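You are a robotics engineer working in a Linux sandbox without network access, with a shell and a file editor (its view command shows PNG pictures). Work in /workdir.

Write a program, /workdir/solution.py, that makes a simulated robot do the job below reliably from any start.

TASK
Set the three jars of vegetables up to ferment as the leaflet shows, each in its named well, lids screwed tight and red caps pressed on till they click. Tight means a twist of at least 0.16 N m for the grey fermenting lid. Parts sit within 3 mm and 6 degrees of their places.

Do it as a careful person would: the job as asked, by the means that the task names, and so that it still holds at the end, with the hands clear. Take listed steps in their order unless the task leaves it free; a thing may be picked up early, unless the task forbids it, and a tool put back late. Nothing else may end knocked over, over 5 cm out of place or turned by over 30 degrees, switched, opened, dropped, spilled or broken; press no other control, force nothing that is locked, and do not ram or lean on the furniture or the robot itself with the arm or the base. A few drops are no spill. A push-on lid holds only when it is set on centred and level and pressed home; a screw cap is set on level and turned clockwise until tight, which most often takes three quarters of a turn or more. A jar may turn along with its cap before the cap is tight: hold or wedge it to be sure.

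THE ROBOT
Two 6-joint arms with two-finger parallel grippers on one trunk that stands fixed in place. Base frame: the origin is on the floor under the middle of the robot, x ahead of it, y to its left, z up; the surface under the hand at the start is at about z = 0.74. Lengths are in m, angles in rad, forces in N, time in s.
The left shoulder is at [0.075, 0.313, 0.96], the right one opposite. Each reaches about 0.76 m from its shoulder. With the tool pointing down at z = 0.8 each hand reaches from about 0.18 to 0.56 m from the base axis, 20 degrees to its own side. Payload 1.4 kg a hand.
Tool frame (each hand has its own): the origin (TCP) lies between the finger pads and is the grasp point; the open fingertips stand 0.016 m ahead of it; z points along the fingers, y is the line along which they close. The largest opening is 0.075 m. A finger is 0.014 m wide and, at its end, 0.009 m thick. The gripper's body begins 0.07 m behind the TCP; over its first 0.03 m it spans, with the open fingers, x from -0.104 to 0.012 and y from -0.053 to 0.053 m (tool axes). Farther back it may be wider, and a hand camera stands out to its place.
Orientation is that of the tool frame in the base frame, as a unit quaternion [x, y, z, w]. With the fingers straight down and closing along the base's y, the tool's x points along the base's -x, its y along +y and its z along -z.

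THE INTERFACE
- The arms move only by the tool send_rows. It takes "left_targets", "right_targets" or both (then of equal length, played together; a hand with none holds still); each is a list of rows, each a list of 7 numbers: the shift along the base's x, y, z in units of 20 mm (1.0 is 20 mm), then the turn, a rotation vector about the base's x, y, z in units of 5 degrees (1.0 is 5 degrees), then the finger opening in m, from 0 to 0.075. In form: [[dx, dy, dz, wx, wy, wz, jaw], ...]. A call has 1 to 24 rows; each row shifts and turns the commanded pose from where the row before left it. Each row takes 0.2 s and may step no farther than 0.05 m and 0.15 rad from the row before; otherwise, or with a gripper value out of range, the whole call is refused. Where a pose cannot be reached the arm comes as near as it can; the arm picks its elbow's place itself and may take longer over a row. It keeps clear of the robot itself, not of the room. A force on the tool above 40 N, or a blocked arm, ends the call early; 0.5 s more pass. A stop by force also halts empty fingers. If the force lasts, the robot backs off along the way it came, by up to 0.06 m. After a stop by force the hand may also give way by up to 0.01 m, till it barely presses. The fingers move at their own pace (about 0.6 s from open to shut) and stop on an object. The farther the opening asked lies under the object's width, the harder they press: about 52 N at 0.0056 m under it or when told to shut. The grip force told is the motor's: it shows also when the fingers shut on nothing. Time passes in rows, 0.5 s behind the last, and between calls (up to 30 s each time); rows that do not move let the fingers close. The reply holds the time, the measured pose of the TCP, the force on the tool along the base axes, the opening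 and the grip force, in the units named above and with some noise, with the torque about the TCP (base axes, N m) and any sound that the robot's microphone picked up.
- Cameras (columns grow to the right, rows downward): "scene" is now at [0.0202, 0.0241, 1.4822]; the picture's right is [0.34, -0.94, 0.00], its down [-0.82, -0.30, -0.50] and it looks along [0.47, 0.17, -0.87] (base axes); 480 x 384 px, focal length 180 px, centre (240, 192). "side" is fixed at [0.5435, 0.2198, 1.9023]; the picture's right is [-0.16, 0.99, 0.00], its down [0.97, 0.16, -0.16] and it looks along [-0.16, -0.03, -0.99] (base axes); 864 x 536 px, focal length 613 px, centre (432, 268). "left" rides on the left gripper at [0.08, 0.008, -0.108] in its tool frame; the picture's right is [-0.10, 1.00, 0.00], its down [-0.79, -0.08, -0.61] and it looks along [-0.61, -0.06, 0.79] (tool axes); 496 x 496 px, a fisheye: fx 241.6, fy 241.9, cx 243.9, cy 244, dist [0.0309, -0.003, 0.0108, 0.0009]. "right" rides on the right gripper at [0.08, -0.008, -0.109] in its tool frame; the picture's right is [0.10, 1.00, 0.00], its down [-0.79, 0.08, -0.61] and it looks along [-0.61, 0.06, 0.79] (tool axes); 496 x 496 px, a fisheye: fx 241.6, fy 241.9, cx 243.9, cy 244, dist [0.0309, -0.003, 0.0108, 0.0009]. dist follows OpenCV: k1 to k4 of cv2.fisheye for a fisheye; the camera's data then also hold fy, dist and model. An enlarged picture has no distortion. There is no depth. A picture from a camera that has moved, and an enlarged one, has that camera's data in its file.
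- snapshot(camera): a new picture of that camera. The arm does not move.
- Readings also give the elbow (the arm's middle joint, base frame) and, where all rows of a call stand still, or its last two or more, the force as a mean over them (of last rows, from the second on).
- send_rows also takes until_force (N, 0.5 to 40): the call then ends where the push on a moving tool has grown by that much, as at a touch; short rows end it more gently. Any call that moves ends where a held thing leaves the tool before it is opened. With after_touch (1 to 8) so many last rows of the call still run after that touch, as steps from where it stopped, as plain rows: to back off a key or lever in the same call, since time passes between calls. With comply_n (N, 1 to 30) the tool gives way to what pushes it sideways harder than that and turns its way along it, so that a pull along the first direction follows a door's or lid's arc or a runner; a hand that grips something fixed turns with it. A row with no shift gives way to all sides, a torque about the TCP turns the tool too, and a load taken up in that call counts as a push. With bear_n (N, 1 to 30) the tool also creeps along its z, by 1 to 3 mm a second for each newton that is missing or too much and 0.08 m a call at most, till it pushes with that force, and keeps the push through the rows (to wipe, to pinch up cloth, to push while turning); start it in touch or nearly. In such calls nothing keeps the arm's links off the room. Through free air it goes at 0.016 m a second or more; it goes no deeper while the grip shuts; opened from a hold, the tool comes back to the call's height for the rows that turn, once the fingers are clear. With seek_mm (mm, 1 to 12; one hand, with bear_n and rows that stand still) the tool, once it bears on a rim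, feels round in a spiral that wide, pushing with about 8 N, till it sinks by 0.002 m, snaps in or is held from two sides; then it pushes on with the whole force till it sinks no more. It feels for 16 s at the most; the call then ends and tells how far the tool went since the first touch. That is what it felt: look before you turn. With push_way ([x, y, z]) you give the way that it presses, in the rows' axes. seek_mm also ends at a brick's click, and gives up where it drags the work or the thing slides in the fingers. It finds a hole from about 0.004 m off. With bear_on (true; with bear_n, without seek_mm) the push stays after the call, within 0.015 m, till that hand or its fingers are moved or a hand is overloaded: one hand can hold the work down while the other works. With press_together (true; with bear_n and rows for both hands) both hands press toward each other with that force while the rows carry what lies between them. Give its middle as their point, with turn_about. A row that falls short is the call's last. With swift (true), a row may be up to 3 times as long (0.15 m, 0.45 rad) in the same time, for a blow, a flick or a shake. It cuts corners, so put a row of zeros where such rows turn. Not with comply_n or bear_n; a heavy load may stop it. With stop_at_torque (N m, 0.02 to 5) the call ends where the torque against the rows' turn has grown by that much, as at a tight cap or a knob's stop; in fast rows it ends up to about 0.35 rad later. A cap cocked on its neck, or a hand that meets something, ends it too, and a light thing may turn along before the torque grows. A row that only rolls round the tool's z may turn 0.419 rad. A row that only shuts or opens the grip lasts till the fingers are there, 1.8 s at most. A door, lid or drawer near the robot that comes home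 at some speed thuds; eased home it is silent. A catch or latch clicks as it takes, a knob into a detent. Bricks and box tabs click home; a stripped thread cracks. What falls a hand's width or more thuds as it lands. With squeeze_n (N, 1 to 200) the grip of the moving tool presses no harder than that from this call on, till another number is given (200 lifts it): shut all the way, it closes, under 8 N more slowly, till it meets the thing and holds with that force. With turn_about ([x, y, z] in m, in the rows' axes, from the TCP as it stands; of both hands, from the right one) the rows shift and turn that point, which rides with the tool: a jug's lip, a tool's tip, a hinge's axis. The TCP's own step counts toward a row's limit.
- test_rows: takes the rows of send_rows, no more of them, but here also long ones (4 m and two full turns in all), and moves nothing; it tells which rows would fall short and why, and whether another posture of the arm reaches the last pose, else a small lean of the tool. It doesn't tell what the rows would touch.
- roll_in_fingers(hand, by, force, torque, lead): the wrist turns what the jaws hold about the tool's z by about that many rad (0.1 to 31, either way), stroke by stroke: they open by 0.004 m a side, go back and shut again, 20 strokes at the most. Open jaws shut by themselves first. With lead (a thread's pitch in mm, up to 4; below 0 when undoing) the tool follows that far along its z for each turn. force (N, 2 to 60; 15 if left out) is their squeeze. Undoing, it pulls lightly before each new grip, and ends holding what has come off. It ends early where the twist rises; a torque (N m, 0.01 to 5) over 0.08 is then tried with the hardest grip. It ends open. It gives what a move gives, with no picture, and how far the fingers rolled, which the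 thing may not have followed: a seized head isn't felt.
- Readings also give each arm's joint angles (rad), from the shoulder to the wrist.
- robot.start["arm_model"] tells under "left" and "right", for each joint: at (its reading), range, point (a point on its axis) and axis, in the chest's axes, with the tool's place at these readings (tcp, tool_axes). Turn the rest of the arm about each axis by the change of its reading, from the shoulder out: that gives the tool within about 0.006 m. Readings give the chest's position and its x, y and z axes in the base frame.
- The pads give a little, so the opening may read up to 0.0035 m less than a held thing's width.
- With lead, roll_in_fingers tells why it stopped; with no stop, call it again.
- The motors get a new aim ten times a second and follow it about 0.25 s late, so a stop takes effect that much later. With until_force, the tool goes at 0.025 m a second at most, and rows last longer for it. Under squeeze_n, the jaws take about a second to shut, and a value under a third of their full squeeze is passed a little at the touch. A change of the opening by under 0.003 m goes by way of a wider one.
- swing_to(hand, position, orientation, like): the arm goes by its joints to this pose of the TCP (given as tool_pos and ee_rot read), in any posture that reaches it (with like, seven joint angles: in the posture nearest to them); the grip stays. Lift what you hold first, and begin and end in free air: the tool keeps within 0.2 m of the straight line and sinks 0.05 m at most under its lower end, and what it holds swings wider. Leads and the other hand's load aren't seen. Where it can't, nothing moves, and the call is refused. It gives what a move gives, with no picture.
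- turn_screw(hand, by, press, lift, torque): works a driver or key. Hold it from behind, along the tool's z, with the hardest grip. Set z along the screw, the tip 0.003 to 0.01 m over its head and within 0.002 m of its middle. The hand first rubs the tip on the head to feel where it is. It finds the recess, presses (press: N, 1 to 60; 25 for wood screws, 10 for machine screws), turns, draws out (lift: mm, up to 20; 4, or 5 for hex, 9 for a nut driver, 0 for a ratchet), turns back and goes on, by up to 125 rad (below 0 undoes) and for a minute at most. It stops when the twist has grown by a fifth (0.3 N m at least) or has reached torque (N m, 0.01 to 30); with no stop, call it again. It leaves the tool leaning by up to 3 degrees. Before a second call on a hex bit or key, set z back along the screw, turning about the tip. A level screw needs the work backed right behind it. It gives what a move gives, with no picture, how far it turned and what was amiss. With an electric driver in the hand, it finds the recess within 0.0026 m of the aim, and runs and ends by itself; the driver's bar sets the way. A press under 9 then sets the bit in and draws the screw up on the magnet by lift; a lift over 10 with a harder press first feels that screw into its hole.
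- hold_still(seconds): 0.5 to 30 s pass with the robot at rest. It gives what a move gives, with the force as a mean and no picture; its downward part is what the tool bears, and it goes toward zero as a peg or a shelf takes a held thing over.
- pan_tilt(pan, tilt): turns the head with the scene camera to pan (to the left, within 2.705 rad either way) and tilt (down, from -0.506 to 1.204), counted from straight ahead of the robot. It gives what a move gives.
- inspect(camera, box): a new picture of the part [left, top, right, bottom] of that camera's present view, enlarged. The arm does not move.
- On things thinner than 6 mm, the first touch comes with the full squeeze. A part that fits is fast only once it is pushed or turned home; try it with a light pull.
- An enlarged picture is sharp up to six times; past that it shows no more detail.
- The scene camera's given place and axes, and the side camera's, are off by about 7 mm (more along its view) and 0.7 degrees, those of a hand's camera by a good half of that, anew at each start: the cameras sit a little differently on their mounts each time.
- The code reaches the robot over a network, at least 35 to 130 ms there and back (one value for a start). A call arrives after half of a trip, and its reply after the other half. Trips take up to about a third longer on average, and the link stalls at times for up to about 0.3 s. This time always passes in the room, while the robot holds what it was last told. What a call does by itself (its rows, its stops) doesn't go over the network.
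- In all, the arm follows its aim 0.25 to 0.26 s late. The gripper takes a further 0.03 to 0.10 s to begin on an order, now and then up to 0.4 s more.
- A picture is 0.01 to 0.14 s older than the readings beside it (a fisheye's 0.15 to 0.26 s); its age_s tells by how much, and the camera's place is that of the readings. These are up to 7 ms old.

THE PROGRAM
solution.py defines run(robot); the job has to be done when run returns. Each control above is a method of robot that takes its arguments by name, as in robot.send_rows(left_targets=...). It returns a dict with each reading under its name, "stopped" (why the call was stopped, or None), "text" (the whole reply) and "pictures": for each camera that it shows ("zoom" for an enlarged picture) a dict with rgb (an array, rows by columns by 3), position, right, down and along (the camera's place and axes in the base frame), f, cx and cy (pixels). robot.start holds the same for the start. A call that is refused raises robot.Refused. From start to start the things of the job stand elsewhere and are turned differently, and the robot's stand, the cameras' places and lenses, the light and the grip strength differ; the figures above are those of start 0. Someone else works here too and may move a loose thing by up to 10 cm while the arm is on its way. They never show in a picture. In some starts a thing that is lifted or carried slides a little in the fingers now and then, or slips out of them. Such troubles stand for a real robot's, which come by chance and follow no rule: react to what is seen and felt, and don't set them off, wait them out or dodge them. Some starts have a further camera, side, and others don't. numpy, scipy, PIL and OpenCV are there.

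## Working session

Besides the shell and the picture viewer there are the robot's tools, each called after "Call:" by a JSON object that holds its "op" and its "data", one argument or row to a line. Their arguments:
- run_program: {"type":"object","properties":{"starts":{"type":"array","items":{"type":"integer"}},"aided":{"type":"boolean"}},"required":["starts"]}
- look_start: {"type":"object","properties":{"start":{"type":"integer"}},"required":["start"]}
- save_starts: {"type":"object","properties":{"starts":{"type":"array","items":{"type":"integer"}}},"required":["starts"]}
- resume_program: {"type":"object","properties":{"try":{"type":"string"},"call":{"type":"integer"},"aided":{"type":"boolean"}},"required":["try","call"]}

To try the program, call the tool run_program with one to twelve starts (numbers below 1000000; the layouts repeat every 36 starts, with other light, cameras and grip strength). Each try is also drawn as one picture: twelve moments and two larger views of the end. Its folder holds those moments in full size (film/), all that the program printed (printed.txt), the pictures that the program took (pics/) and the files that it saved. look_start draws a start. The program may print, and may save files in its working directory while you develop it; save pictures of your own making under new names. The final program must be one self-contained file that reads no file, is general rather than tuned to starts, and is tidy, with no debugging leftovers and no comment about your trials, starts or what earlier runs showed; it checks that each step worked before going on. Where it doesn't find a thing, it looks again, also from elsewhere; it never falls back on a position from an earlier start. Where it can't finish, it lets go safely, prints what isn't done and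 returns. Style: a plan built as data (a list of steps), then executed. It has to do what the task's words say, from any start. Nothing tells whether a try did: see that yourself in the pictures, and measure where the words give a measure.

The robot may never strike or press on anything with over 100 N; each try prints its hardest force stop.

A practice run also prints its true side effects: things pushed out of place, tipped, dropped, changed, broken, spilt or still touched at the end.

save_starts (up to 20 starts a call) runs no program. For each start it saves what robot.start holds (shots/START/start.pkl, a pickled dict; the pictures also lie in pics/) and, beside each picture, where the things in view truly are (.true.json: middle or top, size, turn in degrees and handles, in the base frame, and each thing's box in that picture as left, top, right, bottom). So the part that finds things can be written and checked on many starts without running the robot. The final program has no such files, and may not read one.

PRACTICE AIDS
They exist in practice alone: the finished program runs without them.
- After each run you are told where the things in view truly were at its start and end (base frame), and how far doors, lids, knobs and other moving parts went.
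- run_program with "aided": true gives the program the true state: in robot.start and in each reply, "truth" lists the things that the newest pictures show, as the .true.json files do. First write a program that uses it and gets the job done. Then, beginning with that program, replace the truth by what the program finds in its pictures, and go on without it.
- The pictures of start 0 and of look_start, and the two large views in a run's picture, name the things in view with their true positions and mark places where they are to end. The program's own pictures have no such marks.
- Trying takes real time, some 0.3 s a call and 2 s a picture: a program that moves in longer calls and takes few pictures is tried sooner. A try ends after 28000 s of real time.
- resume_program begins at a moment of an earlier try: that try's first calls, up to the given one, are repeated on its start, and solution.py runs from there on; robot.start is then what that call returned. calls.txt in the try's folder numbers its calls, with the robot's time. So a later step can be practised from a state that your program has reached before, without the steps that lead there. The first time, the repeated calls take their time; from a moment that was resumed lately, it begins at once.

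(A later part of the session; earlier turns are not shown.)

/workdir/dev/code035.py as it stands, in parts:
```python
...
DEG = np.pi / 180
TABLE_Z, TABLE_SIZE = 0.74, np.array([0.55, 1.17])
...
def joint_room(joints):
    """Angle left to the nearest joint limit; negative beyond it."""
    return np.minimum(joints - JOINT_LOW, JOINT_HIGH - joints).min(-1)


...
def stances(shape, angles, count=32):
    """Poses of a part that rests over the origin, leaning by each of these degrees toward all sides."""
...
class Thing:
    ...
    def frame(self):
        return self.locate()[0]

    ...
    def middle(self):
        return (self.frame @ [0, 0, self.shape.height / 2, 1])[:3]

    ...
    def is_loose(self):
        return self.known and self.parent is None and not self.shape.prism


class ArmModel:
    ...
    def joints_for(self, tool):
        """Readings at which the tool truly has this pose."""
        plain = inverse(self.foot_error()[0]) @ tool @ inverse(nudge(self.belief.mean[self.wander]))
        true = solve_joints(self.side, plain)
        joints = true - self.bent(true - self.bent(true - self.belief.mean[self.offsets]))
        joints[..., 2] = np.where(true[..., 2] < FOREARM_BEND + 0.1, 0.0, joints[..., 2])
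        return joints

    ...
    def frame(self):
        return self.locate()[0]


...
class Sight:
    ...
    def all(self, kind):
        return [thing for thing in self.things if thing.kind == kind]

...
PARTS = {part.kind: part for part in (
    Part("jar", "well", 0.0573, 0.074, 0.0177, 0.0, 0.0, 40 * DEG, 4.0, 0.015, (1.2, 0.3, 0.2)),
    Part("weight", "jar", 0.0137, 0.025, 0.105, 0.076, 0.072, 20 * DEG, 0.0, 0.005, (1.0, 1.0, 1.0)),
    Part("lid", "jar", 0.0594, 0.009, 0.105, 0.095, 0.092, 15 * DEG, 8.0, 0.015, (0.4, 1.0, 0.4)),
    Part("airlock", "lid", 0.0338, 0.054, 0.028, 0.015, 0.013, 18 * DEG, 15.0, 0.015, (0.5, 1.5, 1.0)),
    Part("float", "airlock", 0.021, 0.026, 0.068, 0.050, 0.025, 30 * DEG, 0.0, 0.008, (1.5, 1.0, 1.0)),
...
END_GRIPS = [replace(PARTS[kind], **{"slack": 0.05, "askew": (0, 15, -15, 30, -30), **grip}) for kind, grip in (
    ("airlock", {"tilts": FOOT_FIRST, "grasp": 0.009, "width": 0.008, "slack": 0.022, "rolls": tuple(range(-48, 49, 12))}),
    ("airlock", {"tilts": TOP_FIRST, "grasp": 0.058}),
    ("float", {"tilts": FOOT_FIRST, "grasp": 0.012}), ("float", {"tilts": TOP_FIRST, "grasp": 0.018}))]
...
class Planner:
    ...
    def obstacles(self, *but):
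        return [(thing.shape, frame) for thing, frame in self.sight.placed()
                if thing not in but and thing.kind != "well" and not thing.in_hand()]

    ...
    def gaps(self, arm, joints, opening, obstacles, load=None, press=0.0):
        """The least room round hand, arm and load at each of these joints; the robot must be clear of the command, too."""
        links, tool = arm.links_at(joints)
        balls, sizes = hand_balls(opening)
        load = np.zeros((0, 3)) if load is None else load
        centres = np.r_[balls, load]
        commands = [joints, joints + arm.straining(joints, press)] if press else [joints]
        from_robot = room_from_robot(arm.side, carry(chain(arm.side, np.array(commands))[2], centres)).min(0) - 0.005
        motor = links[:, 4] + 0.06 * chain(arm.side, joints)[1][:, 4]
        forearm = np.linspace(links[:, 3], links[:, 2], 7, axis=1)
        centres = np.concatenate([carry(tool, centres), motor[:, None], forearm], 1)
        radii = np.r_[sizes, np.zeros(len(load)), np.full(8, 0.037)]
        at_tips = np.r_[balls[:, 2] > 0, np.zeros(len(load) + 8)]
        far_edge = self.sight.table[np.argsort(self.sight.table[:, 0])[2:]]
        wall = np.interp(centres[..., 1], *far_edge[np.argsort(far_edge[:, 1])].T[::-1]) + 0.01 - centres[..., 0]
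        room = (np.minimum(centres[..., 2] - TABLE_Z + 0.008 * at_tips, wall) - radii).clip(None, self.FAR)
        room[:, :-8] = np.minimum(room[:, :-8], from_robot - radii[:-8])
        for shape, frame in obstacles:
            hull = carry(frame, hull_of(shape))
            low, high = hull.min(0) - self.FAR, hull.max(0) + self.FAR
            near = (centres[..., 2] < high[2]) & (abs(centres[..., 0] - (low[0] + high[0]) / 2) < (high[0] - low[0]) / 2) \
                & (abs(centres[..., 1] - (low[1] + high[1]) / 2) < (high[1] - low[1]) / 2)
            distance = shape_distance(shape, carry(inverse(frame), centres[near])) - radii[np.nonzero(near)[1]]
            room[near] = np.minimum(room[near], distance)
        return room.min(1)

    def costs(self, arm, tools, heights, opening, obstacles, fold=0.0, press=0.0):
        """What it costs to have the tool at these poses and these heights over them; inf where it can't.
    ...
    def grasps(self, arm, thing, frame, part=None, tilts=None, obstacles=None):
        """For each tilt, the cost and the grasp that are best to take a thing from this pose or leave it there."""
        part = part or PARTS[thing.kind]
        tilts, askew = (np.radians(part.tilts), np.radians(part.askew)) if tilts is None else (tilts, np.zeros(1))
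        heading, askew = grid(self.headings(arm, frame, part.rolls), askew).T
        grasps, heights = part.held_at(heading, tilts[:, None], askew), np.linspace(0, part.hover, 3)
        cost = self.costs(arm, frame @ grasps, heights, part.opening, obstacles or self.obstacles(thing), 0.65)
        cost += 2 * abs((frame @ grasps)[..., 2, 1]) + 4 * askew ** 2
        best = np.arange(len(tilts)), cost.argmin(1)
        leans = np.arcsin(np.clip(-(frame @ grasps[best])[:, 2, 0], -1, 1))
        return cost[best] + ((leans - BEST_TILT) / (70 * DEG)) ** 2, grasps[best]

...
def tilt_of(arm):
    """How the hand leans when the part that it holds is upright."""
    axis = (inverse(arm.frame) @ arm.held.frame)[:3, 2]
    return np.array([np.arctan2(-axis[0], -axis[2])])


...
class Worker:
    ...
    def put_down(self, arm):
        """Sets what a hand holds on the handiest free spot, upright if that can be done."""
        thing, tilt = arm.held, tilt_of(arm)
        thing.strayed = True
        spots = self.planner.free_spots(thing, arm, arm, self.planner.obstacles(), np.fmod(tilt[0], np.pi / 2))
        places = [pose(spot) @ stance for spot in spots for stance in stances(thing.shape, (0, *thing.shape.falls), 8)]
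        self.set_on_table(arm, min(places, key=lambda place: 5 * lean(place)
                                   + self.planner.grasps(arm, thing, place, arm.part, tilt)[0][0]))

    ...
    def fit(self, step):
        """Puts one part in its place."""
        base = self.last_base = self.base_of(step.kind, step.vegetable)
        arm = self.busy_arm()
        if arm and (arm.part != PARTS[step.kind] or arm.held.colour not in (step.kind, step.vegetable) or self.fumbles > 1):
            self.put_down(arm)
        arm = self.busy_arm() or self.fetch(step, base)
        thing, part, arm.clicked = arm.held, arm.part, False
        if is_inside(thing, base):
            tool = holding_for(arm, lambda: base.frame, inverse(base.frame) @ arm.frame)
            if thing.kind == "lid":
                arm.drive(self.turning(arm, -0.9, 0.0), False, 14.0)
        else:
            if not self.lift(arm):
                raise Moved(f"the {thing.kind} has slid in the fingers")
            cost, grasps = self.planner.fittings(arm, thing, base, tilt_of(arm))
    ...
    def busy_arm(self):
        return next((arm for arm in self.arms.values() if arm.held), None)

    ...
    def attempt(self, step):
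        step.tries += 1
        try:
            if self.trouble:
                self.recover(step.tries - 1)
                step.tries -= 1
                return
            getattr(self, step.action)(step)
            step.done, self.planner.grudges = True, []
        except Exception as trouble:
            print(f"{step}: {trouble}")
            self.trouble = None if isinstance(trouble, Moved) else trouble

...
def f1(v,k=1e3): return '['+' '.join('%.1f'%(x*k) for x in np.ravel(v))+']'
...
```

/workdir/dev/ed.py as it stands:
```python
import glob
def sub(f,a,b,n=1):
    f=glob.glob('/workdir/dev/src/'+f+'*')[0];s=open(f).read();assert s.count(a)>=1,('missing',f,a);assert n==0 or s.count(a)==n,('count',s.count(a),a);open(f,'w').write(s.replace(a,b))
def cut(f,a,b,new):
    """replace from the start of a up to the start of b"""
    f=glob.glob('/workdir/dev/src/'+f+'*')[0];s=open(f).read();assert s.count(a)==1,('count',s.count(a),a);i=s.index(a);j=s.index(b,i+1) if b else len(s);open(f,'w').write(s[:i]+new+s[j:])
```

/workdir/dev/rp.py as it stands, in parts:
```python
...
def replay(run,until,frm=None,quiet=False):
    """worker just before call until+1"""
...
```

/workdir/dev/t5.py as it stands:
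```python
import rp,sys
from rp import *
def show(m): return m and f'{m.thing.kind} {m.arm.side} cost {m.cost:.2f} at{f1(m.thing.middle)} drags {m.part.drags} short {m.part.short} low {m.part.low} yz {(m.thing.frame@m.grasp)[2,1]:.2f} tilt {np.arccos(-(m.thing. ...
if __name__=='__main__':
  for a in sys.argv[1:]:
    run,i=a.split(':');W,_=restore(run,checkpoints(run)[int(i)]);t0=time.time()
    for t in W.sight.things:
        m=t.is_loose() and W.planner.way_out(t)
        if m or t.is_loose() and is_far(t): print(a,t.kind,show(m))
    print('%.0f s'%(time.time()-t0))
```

```bash
cd /workdir/dev && cat > /tmp/e.py <<'EOF'
from ed import *
sub('60','''        room = (np.minimum(centres[..., 2] - TABLE_Z + 0.008 * at_tips, wall) - radii).clip(None, self.FAR)
''','''        over = centres[..., 2] - TABLE_Z - radii
        room = np.minimum(over + 0.008 * at_tips * (over > 0), wall - radii).clip(None, self.FAR)
''')
sub('60','''        cost = self.costs(arm, frame @ grasps, heights, part.opening, obstacles or self.obstacles(thing), 0.65)
''','''        obstacles = (obstacles or self.obstacles(thing)) + [(thing.shape, frame)] * (part in END_GRIPS)
        cost = self.costs(arm, frame @ grasps, heights, part.opening, obstacles, 0.65)
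''')
sub('60','''"grasp": 0.009, "width": 0.008, "slack": 0.022,''','''"grasp": 0.007, "width": 0.008, "slack": 0.014,''')
sub('70','''        """Sets what a hand holds on the handiest free spot, upright if that can be done."""
        thing, tilt = arm.held, tilt_of(arm)
''','''        """Sets what a hand holds on the handiest free spot, upright if that can be done and it was taken squarely."""
        thing, tilt = arm.held, tilt_of(arm)
        leans = (90,) if any(arm.part.askew) else (0, *thing.shape.falls)
''')
sub('70','''stances(thing.shape, (0, *thing.shape.falls), 8)]''','''stances(thing.shape, leans, 8)]''')
sub('70','''        arm = self.busy_arm()
        if arm and (arm.part != PARTS[step.kind] or arm.held.colour not in (step.kind, step.vegetable) or self.fumbles > 1):
            self.put_down(arm)
''','')
sub('70','''            getattr(self, step.action)(step)
''','''            arm = self.busy_arm()
            if arm and (arm.part != PARTS.get(step.kind) or arm.held.colour not in (step.kind, step.vegetable) or self.fumbles > 1):
                self.put_down(arm)
            getattr(self, step.action)(step)
''')
EOF
PYTHONPATH=. python /tmp/e.py; cat > w9.py <<'EOF'
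from t5 import *
for a in sys.argv[1:]:
    run,n=a.split(':');W=replay(run,int(n),quiet=True);arm=W.arms['right'];P=W.planner
    t=max(W.sight.all('airlock'),key=lambda t:t.middle[0]);print(a,f1(t.middle),f1(t.frame[:3,2],1))
    for only in (0,1):
      obs=P.obstacles(t) if not only else P.obstacles(*[x for x in W.sight.things if x.is_loose()])
      for slack in(.01,.014,.018):
        for grasp in (.005,.007,.009):
            END_GRIPS[0]=g=replace(END_GRIPS[0],slack=slack,grasp=grasp);c,G=P.grasps(arm,t,t.frame,g,None,obs);T=t.frame@G[c.argmin()];j=arm.joints_for(T)
            print('  ',only,slack,grasp,'%.2f'%c.min(),'yz %.2f tilt %.0f askew %.0f'%(T[2,1],np.arccos(-T[2,2])/DEG,np.arcsin(G[c.argmin()][2,1])/DEG),'room %.2f'%joint_room(j),'gap',f1(P.gaps(arm,j[None],g.opening,obs)),f1(P.gaps(arm,j[None],g.opening,[(t.shape,t.frame)])))
EOF
python w9.py 035_start22:62 035_start58:58
```

```text
035_start22:62 [766.3 -158.7 757.3] [0.8 -0.5 0.0]
   0 0.01 0.005 2.40 yz 0.74 tilt 58 askew 0 room 0.30 gap [4.2] [3.4]
   0 0.01 0.007 2.60 yz 0.74 tilt 60 askew 0 room 0.33 gap [3.1] [2.4]
   0 0.01 0.009 2.81 yz 0.74 tilt 61 askew 0 room 0.36 gap [1.9] [1.5]
   0 0.014 0.005 2.29 yz 0.74 tilt 58 askew 0 room 0.30 gap [4.7] [4.1]
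   0 0.014 0.007 2.46 yz 0.74 tilt 60 askew 0 room 0.33 gap [3.6] [3.2]
   0 0.014 0.009 2.61 yz 0.59 tilt 57 askew 0 room 0.17 gap [1.7] [2.4]
   0 0.018 0.005 2.51 yz 0.59 tilt 54 askew 0 room 0.15 gap [2.3] [6.3]
   0 0.018 0.007 2.48 yz 0.59 tilt 54 askew 0 room 0.13 gap [3.4] [4.3]
   0 0.018 0.009 2.51 yz 0.59 tilt 57 askew 0 room 0.17 gap [2.2] [2.4]
   1 0.01 0.005 1.95 yz 0.59 tilt 59 askew 0 room 0.26 gap [5.4] [5.1]
   1 0.01 0.007 2.05 yz 0.59 tilt 59 askew 0 room 0.24 gap [6.5] [4.4]
   1 0.01 0.009 2.42 yz 0.59 tilt 61 askew 0 room 0.26 gap [4.3] [2.5]
   1 0.014 0.005 1.78 yz 0.59 tilt 57 askew 0 room 0.21 gap [8.7] [6.4]
   1 0.014 0.007 2.05 yz 0.59 tilt 59 askew 0 room 0.24 gap [6.5] [4.4]
   1 0.014 0.009 2.42 yz 0.59 tilt 61 askew 0 room 0.26 gap [4.3] [2.5]
   1 0.018 0.005 1.78 yz 0.59 tilt 57 askew 0 room 0.21 gap [8.7] [6.4]
   1 0.018 0.007 2.05 yz 0.59 tilt 59 askew 0 room 0.24 gap [6.5] [4.4]
   1 0.018 0.009 2.42 yz 0.59 tilt 61 askew 0 room 0.26 gap [4.3] [2.5]
035_start58:58 [767.1 -145.7 757.2] [0.8 -0.5 0.0]
   0 0.01 0.005 2.40 yz 0.74 tilt 58 askew 0 room 0.28 gap [3.5] [3.4]
   0 0.01 0.007 2.62 yz 0.74 tilt 60 askew 0 room 0.32 gap [2.3] [2.4]
   0 0.01 0.009 3.32 yz 0.59 tilt 54 askew 0 room 0.08 gap [3.4] [1.5]
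   0 0.014 0.005 2.32 yz 0.74 tilt 58 askew 0 room 0.28 gap [3.9] [4.1]
   0 0.014 0.007 2.53 yz 0.74 tilt 60 askew 0 room 0.32 gap [2.8] [3.2]
   0 0.014 0.009 2.75 yz 0.74 tilt 60 askew 0 room 0.30 gap [4.1] [1.7]
   0 0.018 0.005 2.89 yz 0.59 tilt 54 askew 0 room 0.12 gap [1.6] [6.3]
   0 0.018 0.007 2.86 yz 0.59 tilt 54 askew 0 room 0.10 gap [2.7] [4.3]
   0 0.018 0.009 3.15 yz 0.59 tilt 54 askew 0 room 0.08 gap [3.8] [2.3]
   1 0.01 0.005 1.99 yz 0.59 tilt 57 askew 0 room 0.18 gap [7.2] [5.1]
   1 0.01 0.007 2.07 yz 0.59 tilt 59 askew 0 room 0.21 gap [5.0] [4.4]
   1 0.01 0.009 2.43 yz 0.59 tilt 61 askew 0 room 0.24 gap [2.9] [2.5]
   1 0.014 0.005 1.82 yz 0.59 tilt 57 askew 0 room 0.18 gap [7.2] [6.4]
   1 0.014 0.007 2.07 yz 0.59 tilt 59 askew 0 room 0.21 gap [5.0] [4.4]
   1 0.014 0.009 2.43 yz 0.59 tilt 61 askew 0 room 0.24 gap [2.9] [2.5]
   1 0.018 0.005 1.82 yz 0.59 tilt 57 askew 0 room 0.18 gap [7.2] [6.4]
   1 0.018 0.007 2.07 yz 0.59 tilt 59 askew 0 room 0.21 gap [5.0] [4.4]
   1 0.018 0.009 2.43 yz 0.59 tilt 61 askew 0 room 0.24 gap [2.9] [2.5]
```

```bash
cd /workdir/dev && ls && wc -l src/*.py && cat build.py && cat room.py && ls ../runs | tail -20
```

```text
__pycache__
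a1.py
a2.py
a3.py
b1.py
b2.py
ba.pkl
base.py
build.py
c1.py
c2.py
c3.py
c4.py
ck.py
code028.py
code029.py
code030.py
code031.py
code032.py
code033.py
code034.py
code035.py
combs
e1.py
e2.py
e9.py
ed.py
f1.py
furn0.pkl
furn1.pkl
furn10.pkl
furn11.pkl
furn12.pkl
furn13.pkl
furn14.pkl
furn15.pkl
furn16.pkl
furn17.pkl
furn2.pkl
furn3.pkl
furn4.pkl
furn5.pkl
furn6.pkl
furn7.pkl
furn8.pkl
furn9.pkl
g1.py
g2.py
g3.py
g4.py
h1.py
harness.py
harness_old.py
j1.py
j2.py
j3.py
k1.py
k2.py
k3.py
k4.py
kin0.py
l1.py
l2.py
l3.py
l4.py
lf.py
lib.py
m.png
m2.png
montage.py
o1.txt
o2.txt
ov
p1.py
p2.py
p3.py
pnp0.pkl
pnp006.pkl
pnp4.pkl
probe1.py
q1.py
q2.py
q3.py
q4.py
r1.py
r2.py
r3.sh
rec.py
reg.pkl
rests
room.py
rp.py
s1.py
s9.py
sm.py
sm2.py
smoke.py
src
src_032
src_033
src_034
src_before_drag
src_before_handover
st1.py
t1.py
t2.py
t3.py
t4.py
t5.py
t6.py
t7.py
t8.py
t9.py
topple.py
topple2.py
truth.py
truths.pkl
truths.py
tw.py
u1.py
u2.py
u3.py
u4.py
u5.py
u6.py
u7.py
v1.py
vis0.py
w1.py
w2.py
w3.py
w4.py
w5.py
w6.py
w7.py
w8.py
w9.py
x1.py
x2.py
x3.py
z1.py
   164 src/00_geometry.py
   207 src/10_shapes.py
   154 src/20_view.py
   173 src/30_belief.py
   538 src/40_sight.py
   167 src/50_arm.py
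   453 src/60_planner.py
   621 src/70_job.py
  2477 total
import glob,sys
s=''.join(open(f).read().rstrip('\n')+'\n\n\n' for f in sorted(glob.glob('/workdir/dev/src/*.py'))).rstrip('\n')+'\n'
if len(sys.argv)>1 and sys.argv[1]!='final':
    s+=open('/workdir/dev/harness.py').read()+''.join(open(f).read() for f in sys.argv[2:])
open('/workdir/solution.py','w').write(s);compile(s,'solution.py','exec');print(len(s.split('\n')),'lines')
def PLAN_FILTER(p): return p[:2]
Worker.MOST_TRIES=4
033_start55
033_start58
033_start61
033_start9
034_start26
034_start27
034_start28
034_start29
034_start30
034_start31
034_start32
034_start33
034_start34
034_start35
035_start22
035_start45
035_start58
035_start81
035_start9
035_start94
```

```bash
cd /workdir/dev && cat src/70_job.py
```

```text
# ---------------------------------------------------------------------------- the job

@dataclass
class Step:
    """One entry of the plan: a method of the Worker, and for "fit" the part and its jar."""
    action: str
    kind: str = ""
    vegetable: str = ""
    tries: int = 0
    done: bool = False

    def __str__(self):
        return f"{self.kind} for the {self.vegetable}" if self.kind else self.action.replace("_", " ")


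def make_plan():
    """The leaflet's steps in its order, each for the three jars."""
    def fit(*kinds):
        return [Step("fit", kind, vegetable) for kind in kinds for vegetable in VEGETABLES]

    return [Step("look_round"), Step("make_room"), *fit("jar", "weight", "lid"),
            Step("make_room"), *fit("airlock", "float", "cap"), Step("look_round")]


def fills_grip(arm):
    return abs(arm.opening - arm.part.width + 0.001) < 0.004


def is_tight(twists):
    return any(sum(twist > share * TIGHT_TWIST for twist in twists) >= count for share, count in ((1.6, 1), (1.0, 2), (0.87, 4)))


def seat_on(thing, base):
    """Where a thing's foot is in the frame of its base."""
    return (inverse(base.frame) @ thing.frame)[:3, 3]


def is_inside(thing, base):
    """Whether a part has passed the mouth of its base."""
    foot = seat_on(thing, base)
    return norm(foot[:2]) < 0.006 and foot[2] < PARTS[thing.kind].mouth - 0.0045


def in_grip(arm, height):
    """A point of the held part's axis, in the tool's frame."""
    return carry(inverse(arm.frame) @ arm.held.frame, height * UP)


def tilt_of(arm):
    """How the hand leans when the part that it holds is upright."""
    axis = (inverse(arm.frame) @ arm.held.frame)[:3, 2]
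    return np.array([np.arctan2(-axis[0], -axis[2])])


def release_height(arm):
    """How low the held part's foot is to go on its base; round a float, the fingertips must stay over the rim."""
    if arm.held.kind != "float":
        return arm.part.release
    tips = carry(inverse(arm.held.frame) @ arm.frame, np.array([[0.007, 0, 0.016], [-0.007, 0, 0.016]]))
    return np.clip(arm.part.mouth + 0.004 - tips[:, 2].min(), arm.part.release, arm.part.mouth - 0.008)


def holding_for(arm, base, grasp):
    """A function that gives the tool pose which has the held part's foot so high on base()."""
    def tool(height):
        seat = inverse(arm.frame) @ arm.held.frame
        mismatch = (grasp @ seat)[:2, :2]
        twirl = np.arctan2(mismatch[1, 0] - mismatch[0, 1], np.trace(mismatch))
        return base() @ pose(height * UP) @ spin(twirl) @ inverse(seat)
    return tool


class Worker:
    """Carries out the steps of the plan, checking each by sight and by feel."""

    MOST_TRIES = 8

    def __init__(self, robot):
        self.robot, belief = robot, Belief()
        self.arms = {side: Arm(robot, belief, side) for side in ARM_FOOT}
        self.sight = Sight(robot, belief, self.arms)
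        self.planner = Planner(self.sight)
        self.trouble, self.last_aim, self.last_base = None, None, None
        self.fumbles, self.combings, self.excused, self.combed_for = 0, 0, set(), set()

    # ---- getting about

    @staticmethod
    def park_joints(arm):
        way = np.sign(ARM_FOOT[arm.side][1])
        return solve_joints(arm.side, pose([0.1, 0.62 * way, 1.02], pointing(1.45 * way, 0.25)))

    def park(self, arm):
        if not arm.parked:
            goal = self.park_joints(arm)
            arm.travel([goal] if self.sight.table is None else self.planner.route(arm, goal, np.inf))
            arm.parked = True

    def go_over(self, arm, aim, thing=None):
        """Takes a hand to the pose aim(), pausing higher up for a look while its place is vague."""
        for other in self.arms.values():
            if other is not arm:
                self.park(other)
        self.last_aim = arm.side, aim()
        for height in (0.1, 0.05):
            if thing and arm.doubt(arm.joints_for(aim()), thing) > 0.006:
                inward = unit((ARM_FOOT[arm.side] - aim()[:3, 3]) * [1, 1, 0])
                stops = arm.joints_for(pose(height * UP + np.arange(0, 0.2, 0.02)[:, None] * inward) @ aim())
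                stops = stops[joint_room(stops) > 0.05]
                if len(stops):
                    gaps = self.planner.gaps(arm, stops, WIDE_OPEN, self.planner.obstacles())
                    arm.travel(self.planner.route(arm, stops[gaps.clip(None, 0.015).argmax()]))
                    self.sight.glance(arm.side)
        arm.travel(self.planner.route(arm, arm.joints_for(aim())))

    # ---- looking

    def lost(self):
        return {thing for thing in self.sight.things if thing.kind in PARTS and not thing.known}

    def look_at(self, point, arms):
        """Looks the table over round a point, with the handiest of these hands."""
        arm, tool = self.planner.viewpoint(point, arms)
        if arm:
            arm.jaw = WIDE_OPEN
            self.go_over(arm, lambda: tool)
            self.sight.comb(arm.side, point)

    def take_bearings(self, arm):
        """Has a hand that is new to the work look down on a crowded spot, to learn how the arm truly stands."""
        if arm.side not in self.sight.aimed:
            spots = np.array([thing.middle for thing, _ in self.sight.placed() if thing.kind not in ("rack", "leaflet")])
            crowds = (norm(spots[:, None] - spots, axis=2) < 0.15).sum(1)
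            away = norm((spots - ARM_FOOT[arm.side])[:, :2], axis=1)
            self.look_at(spots[(crowds - 60 * (away - 0.5).clip(0)).argmax()], [arm])

    def look_round(self, step=None):
        """Looks the table over with the head's camera and, for what that does not show, with the hands'."""
        for arm in self.arms.values():
            self.park(arm)
        if self.sight.table is None or not self.sight.one("well").known:
            self.robot.pan_tilt(pan=0.25 + 0.1 * np.sin(2.0 * step.tries - 2.0) if step else 0.25, tilt=0.9)
            self.robot.hold_still(seconds=0.5)
        self.sight.survey()
        if self.lost() - self.combed_for:
            self.combed_for, self.combings = self.lost(), self.combings + 1
            last_seen = max((thing.last_seen for thing in self.lost()), key=norm)
            middles = self.sight.cells(2, 5).mean(1) if self.combings % 2 else self.sight.cells(3, 4).mean(1)
            for middle in sorted(middles, key=lambda middle: norm(middle - last_seen)):
                if self.lost():
                    self.look_at(middle, self.arms.values())
            self.combed_for = self.lost()

    def check_loose(self, arm, thing):
        """Makes sure from where the hand hovers that a thing and its neighbours are there, and measures it closely."""
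        before = thing.middle
        look, verdicts = self.sight.glance(arm.side)
        said = self.sight.peer(arm.side, [thing])[thing], verdicts.get(thing)
        missed = said[0] is False or said == (None, False)
        if (missed or thing.strayed or thing.match < 0.7 or lean(thing.frame) > 1) and self.sight.rests_otherwise(arm.side, thing):
            raise Moved(f"the {thing.kind} does not rest as it seemed to")
        if missed:
            mirage = thing.shape, thing.frame
            self.sight.lose(thing)
            self.sight.search([look], [thing.kind], before, fallen=True)
            self.sight.mirages += [mirage] * (not thing.known)
            raise (Moved if thing.known else Trouble)(f"the {thing.kind} is not where it was")
        gone = {other for other, there in verdicts.items() if there is False and other.is_loose()} - self.excused - {thing}
        if gone:
            self.excused |= gone
            raise Trouble(f"one {gone.pop().kind} is not where it was")
        if norm(thing.middle - before) > 0.012:
            raise Moved(f"the {thing.kind} has shifted")

    def check_base(self, arm, base):
        """Makes sure that what the held part goes onto is there, and measures both closely."""
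        verdicts = self.sight.glance(arm.side)[1]
        closely = self.sight.peer(arm.side, [base, arm.held])
        if closely[base] is False and not verdicts.get(self.sight.one("stand") if base.kind == "well" else base):
            if base.kind == "airlock":
                self.sight.lose(base)
            raise Trouble(f"the {base.kind} is not where it was")
        if closely[arm.held] is False and not verdicts.get(arm.held) or not fills_grip(arm):
            raise (Moved if self.find_load(arm) else Trouble)(f"the {arm.held.kind} has slid in the fingers")

    def find_load(self, arm):
        """Looks how a part hangs in the fingers after it has slid or turned there; tells whether it was seen."""
        thing = arm.held
        if not fills_grip(arm):
            arm.part = replace(arm.part, width=arm.opening + 0.001)
        self.sight.belief.loosen(thing.part, 2.5 * thing.play)
        self.sight.peer(arm.side, [thing], margin=0.03)
        seen = self.sight.peer(arm.side, [thing])[thing]
        if not seen:
            self.sight.belief.loosen(thing.part, thing.play, keep=0.0)
        return seen

    def lift(self, arm):
        """Lifts the held part clear; tells whether it still fills the grip as it did."""
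        arm.rise(0.025)
        steady = fills_grip(arm)
        if not steady:
            self.find_load(arm)
        return steady

    def check_seat(self, arm, thing, base, strict):
        """Looks whether a part that was let go sits in its place."""
        part = PARTS[thing.kind]
        seen = self.sight.peer(arm.side, [thing], [base])[thing]
        for height in (part.seat, part.mouth - 0.012, part.mouth):
            if not seen:
                thing.put(base, pose(height * UP), spreads(2, 3, 3), spreads(2, 3, 4))
                seen = self.sight.glance(arm.side)[1].get(thing)
        if not seen:
            self.leave_on(thing, base, part.seat)
        if seen is False and thing.kind in ("airlock", "float", "cap"):
            self.sight.lose(thing)
            raise Trouble(f"the {thing.kind} is not on the {base.kind}")
        seat = inverse(base.frame) @ thing.frame
        aside, over = norm(carry(seat, thing.shape.height / 2 * UP)[:2]), seat[2, 3] - part.seat
        amiss = over > 0.008 or strict and (over > 0.0025 or lean(seat) > 4.5 * DEG or aside > 0.0024 and not part.press)
        thing.home = not amiss or thing.kind == "float" and seat[2, 3] < part.release
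        if amiss:
            raise Moved(f"the {thing.kind} sits {aside / MM:.1f} mm aside, {over / MM:.1f} mm high and leans {lean(seat) / DEG:.0f} degrees")

    # ---- taking and leaving

    def reach_for(self, move):
        """Brings the hand to its grasp on a thing, looking on the way."""
        arm, thing, part = move.arm, move.thing, move.part
        opening = part.opening if thing.is_loose() else min(part.width + part.wider + 0.004, WIDE_OPEN)

        def grasp(height=0.0):
            return raised(thing.frame @ move.grasp, height)

        self.take_bearings(arm)
        arm.jaw = opening
        self.go_over(arm, lambda: grasp(part.hover), thing)
        if thing.is_loose():
            self.check_loose(arm, thing)
        else:
            self.sight.glance(arm.side)
        arm.settle(grasp(part.hover), GRASP_POINT, 3 * MM)
        arm.glide(grasp(0.002))
        if self.sight.peer(arm.side, [thing])[thing] is False and thing.is_loose() and lean(thing.frame) < 1:
            self.sight.lose(thing)
            raise Trouble(f"the {thing.kind} is not at the fingertips")
        arm.settle(grasp(), GRASP_POINT, 1.3 * MM)

    def pick(self, move):
        self.reach_for(move)
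        self.take_up(move.arm, move.thing, move.part)
        self.fumbles = 0

    def drag(self, move):
        """Presses lightly on a thing, draws it along the table and looks where it has got to."""
        arm, thing = move.arm, move.thing
        self.reach_for(move)
        way = pose((move.place - thing.frame)[:3, 3])
        path = arm.paced(arm.line_to(way @ arm.frame), 0.006)
        arm.bear(DRAG_PRESS, arm.joints)
        arm.drive(path, False, DRAG_PRESS)
        arm.bear(0.0, path[-1])
        self.sight.lay(thing, way @ thing.frame, 10)
        thing.strayed = True
        arm.rise(move.part.hover)
        with contextlib.suppress(Moved):
            self.check_loose(arm, thing)

    def relocate(self, move):
        """Brings a thing to another place on the table."""
        if move.part.drags:
            self.drag(move)
        elif move.part.low:
            self.put_down(self.hand_over(move))
        elif move.place is None:
            self.pick(move)
            self.put_down(move.arm)
        else:
            self.pick(move)
            self.set_on_table(move.arm, move.place)

    @staticmethod
    def take_up(arm, thing, part):
        """Shuts the fingers on a thing, which squares it up between the pads."""
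        arm.part = part
        arm.grip(0.0)
        if not fills_grip(arm):
            raise Hindered(f"the fingers shut to {arm.opening:.4f} m on the {thing.kind}")
        seat = inverse(arm.frame) @ thing.frame
        axis = seat[:3, 2]
        square = turn(unit(np.cross(axis, axis * [1, 0, 1])) * np.arcsin(abs(axis[1]))) @ seat[:3, :3]
        point = carry(seat, part.grasp * UP) * [1, 0, 1]
        thing.put(arm, pose(point, square) @ pose(-part.grasp * UP),
                  np.array([1.0 * MM, 0.4 * MM, 1.0 * MM, 0.6 * DEG, 0.6 * DEG, 0.6 * DEG]),
                  np.array([5 * MM, 0.3 * MM, 5 * MM, 0.5 * DEG, 8 * DEG, 0.5 * DEG]), point)
        arm.held = thing

    @staticmethod
    def let_go(arm, wider):
        arm.held = None
        arm.grip(min(arm.part.width + wider, WIDE_OPEN))

    def leave_on(self, thing, base, height):
        """Takes a part to rest on its base, which may have shifted under it."""
        if base.kind == "jar":
            self.sight.belief.loosen(base.part, spreads(1.2 if thing.kind == "lid" else 0.4, 0, 0))
        thing.put(base, pose(height * UP), spreads(*PARTS[thing.kind].play), spreads(2, 4, 3))

    def set_on_table(self, arm, place):
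        thing = arm.held
        self.lift(arm)
        seated = holding_for(arm, lambda: place, self.planner.grasps(arm, thing, place, arm.part, tilt_of(arm))[1][0])
        self.go_over(arm, lambda: raised(seated(0.0), 0.02))
        self.sight.glance(arm.side)
        if self.sight.peer(arm.side, [thing])[thing] is False or not fills_grip(arm):
            self.find_load(arm)
        arm.glide(raised(seated(0.0), 0.004))
        arm.settle(raised(seated(0.0), 0.004), in_grip(arm, 0), 3 * MM)
        for _ in range(3):
            over = (thing.frame - place)[2, 3]
            if over > 0.0005 and arm.felt()[0][2] < 6:
                arm.shift(-(over + 0.001) * UP, in_grip(arm, 0), free=False)
        self.sight.lay(thing, pose((thing.frame - place)[:3, 3] * [1, 1, 0]) @ place, 2)
        self.let_go(arm, 0.02)
        arm.rise(arm.part.hover)
        if self.sight.peer(arm.side, [thing])[thing] is False:
            self.sight.lose(thing)
            raise Trouble(f"the {thing.kind} does not stay where it was set")

    def put_down(self, arm):
        """Sets what a hand holds on the handiest free spot, upright if that can be done and it was taken squarely."""
        thing, tilt = arm.held, tilt_of(arm)
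        leans = (90,) if any(arm.part.askew) else (0, *thing.shape.falls)
        thing.strayed = True
        spots = self.planner.free_spots(thing, arm, arm, self.planner.obstacles(), np.fmod(tilt[0], np.pi / 2))
        places = [pose(spot) @ stance for spot in spots for stance in stances(thing.shape, leans, 8)]
        self.set_on_table(arm, min(places, key=lambda place: 5 * lean(place)
                                   + self.planner.grasps(arm, thing, place, arm.part, tilt)[0][0]))

    def hand_over(self, move):
        """Picks a fallen part up by its foot and lets the other hand take it by its top; gives that hand."""
        giver, thing, part = move.arm, move.thing, PARTS[move.thing.kind]
        taker = next(arm for arm in self.arms.values() if arm is not giver)
        self.take_bearings(taker)
        self.pick(move)
        giver.rise(0.04)
        frame, grasp = self.planner.meeting(giver, taker)
        giver.travel(self.planner.route(giver, giver.joints_for(frame @ inverse(thing.frame) @ giver.frame)))
        self.sight.peer(giver.side, [thing])

        def reaching(distance):
            return thing.frame @ raised(grasp, distance)

        taker.jaw = part.opening
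        taker.travel(self.planner.route(taker, taker.joints_for(reaching(STANDOFF))))
        self.sight.glance(taker.side)
        try:
            for distance in (part.hover, 0.003, 0.0):
                if not self.sight.peer(taker.side, [thing])[thing] and distance:
                    raise Trouble(f"the {thing.kind} is not to be seen in the other hand")
                taker.glide(reaching(distance))
                taker.settle(reaching(distance), GRASP_POINT, 1.5 * MM)
            self.take_up(taker, thing, part)
            self.let_go(giver, 0.02)
        finally:
            if not taker.held:
                taker.grip(part.opening)
            taker.glide(pose(STANDOFF * thing.frame[:3, 2]) @ taker.frame)
        return taker

    def make_room(self, step):
        """Moves the parts that the hands could not get at once the jars and what goes on them stand in the way."""
        for thing in self.sight.things:
            for _ in range(3):
                move = thing.is_loose() and self.planner.way_out(thing)
                if move:
                    self.relocate(move)
                if not (move and move.part.drags):
                    break

    # ---- fitting

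    def lower_in(self, arm, base, tool):
        """Lines the held part up over the mouth of its base and lowers it in, a little aside if it keeps catching."""
        thing, part, release = arm.held, arm.part, release_height(arm)
        over, inside = part.mouth + 0.004, max(part.mouth - 0.007, release)
        for aside in np.array([(0, 0, 0), (0, 0, 0), (2, 0, 0), (-2, 0, 0), (0, 2, 0), (0, -2, 0)]) * MM:
            aside = pose(carry(spin(tilt_and_heading(arm.frame)[1]), aside))
            arm.glide(aside @ tool(over))
            for _ in range(3):
                before = tool(over)
                self.sight.peer(arm.side, [base, thing])
                arm.settle(aside @ tool(over), in_grip(arm, 0), 1.1 * MM)
                if norm(carry(tool(over) - before, in_grip(arm, 0))) < 1.5 * MM:
                    break
            for _ in range(2):
                arm.shift(carry(aside @ tool(inside) - arm.frame, in_grip(arm, 0)), in_grip(arm, 0), free=False)
                if seat_on(thing, base)[2] < inside + 0.002:
                    return arm.glide(aside @ tool(release), 0.006, free=False)
                if arm.felt()[0][2] > 6:
                    break
            self.sight.belief.loosen(base.part, spreads(0.6 * (base.kind == "jar"), 0, 0))
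        raise Trouble(f"the {thing.kind} does not go onto the {base.kind}")

    def turning(self, arm, angle, level):
        """Joints that turn the held lid clockwise along its thread, by this angle or as far as they stay steady."""
        angles = np.arange(0, angle, TURN_STEP * np.sign(angle))
        axis = pose(arm.held.frame[:3, 3])
        path = arm.joints_for(raised(axis @ spin(-angles) @ inverse(axis) @ arm.frame, -THREAD_PITCH * angles / (2 * np.pi)))
        ease = self.planner.ease(arm, path, arm.held)
        return path[:1 + (ease[1:] > np.clip(ease[0], -0.35, level) - 0.04).cumprod().sum()]

    def screw_down(self, arm, jar):
        """Turns the lid stroke by stroke until it is tight, pressing the jar into its well so that it stays."""
        turned, twists = 0.0, []
        for _ in range(20):
            grasp, level = self.planner.stroke(arm, arm.held)
            arm.rest()
            path, row = self.turning(arm, 3.6, level), 0
            while row + 1 < len(path) and not is_tight(twists):
                late = turned + row * TURN_STEP > 5 or max(twists, default=0) > TIGHT_TWIST / 2
                start, row = row, min(row + (5 if late else 10), len(path) - 1)
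                arm.drive(path[start:row + 1], False, WEDGING_PRESS if late else 14.0)
                force, torque = arm.felt()
                if norm(force[:2]) > 13:
                    break
                twists.append(torque[2])
            arm.bear(0.0, path[row])
            turned += row * TURN_STEP
            if is_tight(twists):
                return
            if turned > 6 * np.pi:
                break
            self.regrip(arm, jar, grasp)
        raise Trouble("the lid does not get tight")

    def regrip(self, arm, jar, grasp):
        """Lets the lid go, turns the open hand back round it and takes it again."""
        lid, part = arm.held, arm.part
        axis = pose(lid.frame[:3, 3])
        self.leave_on(lid, jar, seat_on(lid, jar)[2])
        self.let_go(arm, WIDE_OPEN)
        away = spin(-np.arctan2(*(axis[:3, 3] - ARM_FOOT[arm.side])[1::-1]))
        tilts, headings = np.linspace(tilt_and_heading(away @ arm.frame), tilt_and_heading(away @ grasp), 12).T
        arm.travel(arm.joints_for(axis @ inverse(away) @ part.held_at(headings, tilts)))
        self.sight.peer(arm.side, [lid])
        arm.settle(pose(lid.frame[:3, 3]) @ grasp, GRASP_POINT, 1.3 * MM)
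        self.take_up(arm, lid, part)

    def drive_home(self, arm, base, tool):
        """Seats a part that has passed the mouth of its base: by screwing, by pressing or by centring it to drop."""
        thing, part, touching = arm.held, arm.part, arm.joints
        if thing.kind == "lid":
            arm.bear(part.press, touching)
            return self.screw_down(arm, base)
        if thing.kind == "cap":
            for force in (8.0, 14.0, 20.0, 26.0, 32.0):
                if not arm.clicked:
                    arm.bear(force, touching)
        elif part.press:
            for force in (part.press / 2, part.press):
                arm.bear(force, touching)
        if part.press:
            arm.rest()
        release = release_height(arm)
        self.sight.peer(arm.side, [base, thing])
        if not part.press:
            for _ in range(2):
                arm.settle(tool(release), in_grip(arm, thing.shape.height / 2), 0.8 * MM)
        if seat_on(thing, base)[2] > release + 0.004:
            raise Trouble(f"the {thing.kind} does not go home")

    def base_of(self, kind, vegetable):
        onto = PARTS[kind].onto
        return self.sight.one("well", vegetable) if onto == "well" else self.sitting(onto, vegetable)

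    def sitting(self, kind, vegetable):
        """The part of this kind that sits on a vegetable's stack, if there is one."""
        base = self.base_of(kind, vegetable)
        return next((thing for thing in self.sight.all(kind) if base and thing.parent is base), None)

    def fetch(self, step, base):
        """Takes the step's part in hand, by way of the table where no arm can do it all; gives that arm."""
        for _ in range(5):
            sitting = self.sitting(step.kind, step.vegetable)
            things = [sitting] if sitting else [thing for thing in self.sight.all(step.kind)
                                                if thing.is_loose() and thing.colour in (step.kind, step.vegetable)]
            if not things:
                if step.tries % 3 == 2:
                    self.combed_for, self.sight.mirages = set(), []
                raise Trouble(f"no {step.kind} is to be seen")
            move = self.planner.best_move(things, base)
            if not np.isfinite(move.cost):
                break
            if move.place is None and move.part is PARTS[step.kind]:
                self.pick(move)
                return move.arm
            self.relocate(move)
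        raise Trouble(f"no {step.kind} is within reach")

    def fit(self, step):
        """Puts one part in its place."""
        base = self.last_base = self.base_of(step.kind, step.vegetable)
        arm = self.busy_arm() or self.fetch(step, base)
        thing, part, arm.clicked = arm.held, arm.part, False
        if is_inside(thing, base):
            tool = holding_for(arm, lambda: base.frame, inverse(base.frame) @ arm.frame)
            if thing.kind == "lid":
                arm.drive(self.turning(arm, -0.9, 0.0), False, 14.0)
        else:
            if not self.lift(arm):
                raise Moved(f"the {thing.kind} has slid in the fingers")
            cost, grasps = self.planner.fittings(arm, thing, base, tilt_of(arm))
            if not np.isfinite(cost[0]):
                raise Trouble(f"the {thing.kind} cannot be fitted as it is held")
            tool = holding_for(arm, lambda: base.frame, grasps[0])
            self.go_over(arm, lambda: tool(part.mouth + 0.025), base)
            self.check_base(arm, base)
            self.lower_in(arm, base, tool)
        self.drive_home(arm, base, tool)
        self.leave_on(thing, base, part.seat)
        thing.home = thing.kind == "float"
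        self.let_go(arm, part.wider)
        arm.rise(part.hover + 0.01)
        self.check_seat(arm, thing, base, strict=step.tries < self.MOST_TRIES / 2)
        if thing.kind == "cap" and not arm.clicked and step.tries < 3:
            thing.home = False
            raise Moved("the cap did not click")

    # ---- going through the plan

    def busy_arm(self):
        return next((arm for arm in self.arms.values() if arm.held), None)

    def free_hand(self, arm):
        """Finds out what a hand still holds, leaves a part that is in its place there, and draws the hand up."""
        thing, base = arm.held, self.last_base
        if thing:
            arm.grip(0.0)
            if arm.opening < 0.003:
                self.sight.lose(thing)
                self.last_aim = arm.held = None
            elif base and base.is_known() and base.kind == arm.part.onto and arm.part.press and is_inside(thing, base):
                arm.rest()
                self.leave_on(thing, base, seat_on(thing, base)[2])
                arm.held = None
        if not arm.held and not arm.jaw and arm.opening > 0.003 and arm.part:
            arm.grip(min(arm.opening + arm.part.wider, WIDE_OPEN))
        arm.rise(0.045)

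    def recover(self, tries):
        """After trouble: takes the hands out of the work and, if they are empty, looks everything over."""
        trouble, self.trouble = self.trouble, None
        for arm in self.arms.values():
            if not arm.parked:
                self.free_hand(arm)
        if isinstance(trouble, Hindered) and self.last_aim:
            self.planner.grudges.append(self.last_aim)
        self.fumbles += 1
        self.sight.unsettle(0.3 * np.clip(tries - 1, 0, 2))
        if not self.busy_arm() and self.sight.one("well").known:
            self.look_round()

    def is_done(self, step):
        if not step.kind:
            return step.done
        thing = self.sitting(step.kind, step.vegetable)
        return bool(thing and thing.home)

    def next_step(self, plan):
        """The first step that is still to do and can be done: all that comes before it on its jar is done."""
        given_up = set()
        for step in plan:
            if not self.is_done(step) and step.vegetable not in given_up:
                if step.tries < self.MOST_TRIES:
                    return step
                if not self.sight.one("well").known:
                    break
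                given_up |= {step.vegetable} - {""}
        return None

    def attempt(self, step):
        step.tries += 1
        try:
            if self.trouble:
                self.recover(step.tries - 1)
                step.tries -= 1
                return
            arm = self.busy_arm()
            if arm and (arm.part != PARTS.get(step.kind) or arm.held.colour not in (step.kind, step.vegetable) or self.fumbles > 1):
                self.put_down(arm)
            getattr(self, step.action)(step)
            step.done, self.planner.grudges = True, []
        except Exception as trouble:
            print(f"{step}: {trouble}")
            self.trouble = None if isinstance(trouble, Moved) else trouble

    def finish(self):
        """Sets down what is still held and takes the hands clear."""
        for arm in self.arms.values():
            for _ in range(3):
                try:
                    if self.trouble and not arm.parked:
                        self.free_hand(arm)
                    if arm.held:
                        self.put_down(arm)
                    self.park(arm)
                    break
                except Exception as trouble:
                    print(f"clearing the {arm.side} hand: {trouble}")
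                    self.trouble = trouble


def run(robot):
    plan, worker = make_plan(), Worker(robot)
    while step := worker.next_step(plan):
        worker.attempt(step)
    worker.finish()
    undone = [str(step) for step in plan if step.kind and not worker.is_done(step)]
    print("Not done: " + ", ".join(undone) if undone else "All three jars are set up.")
```

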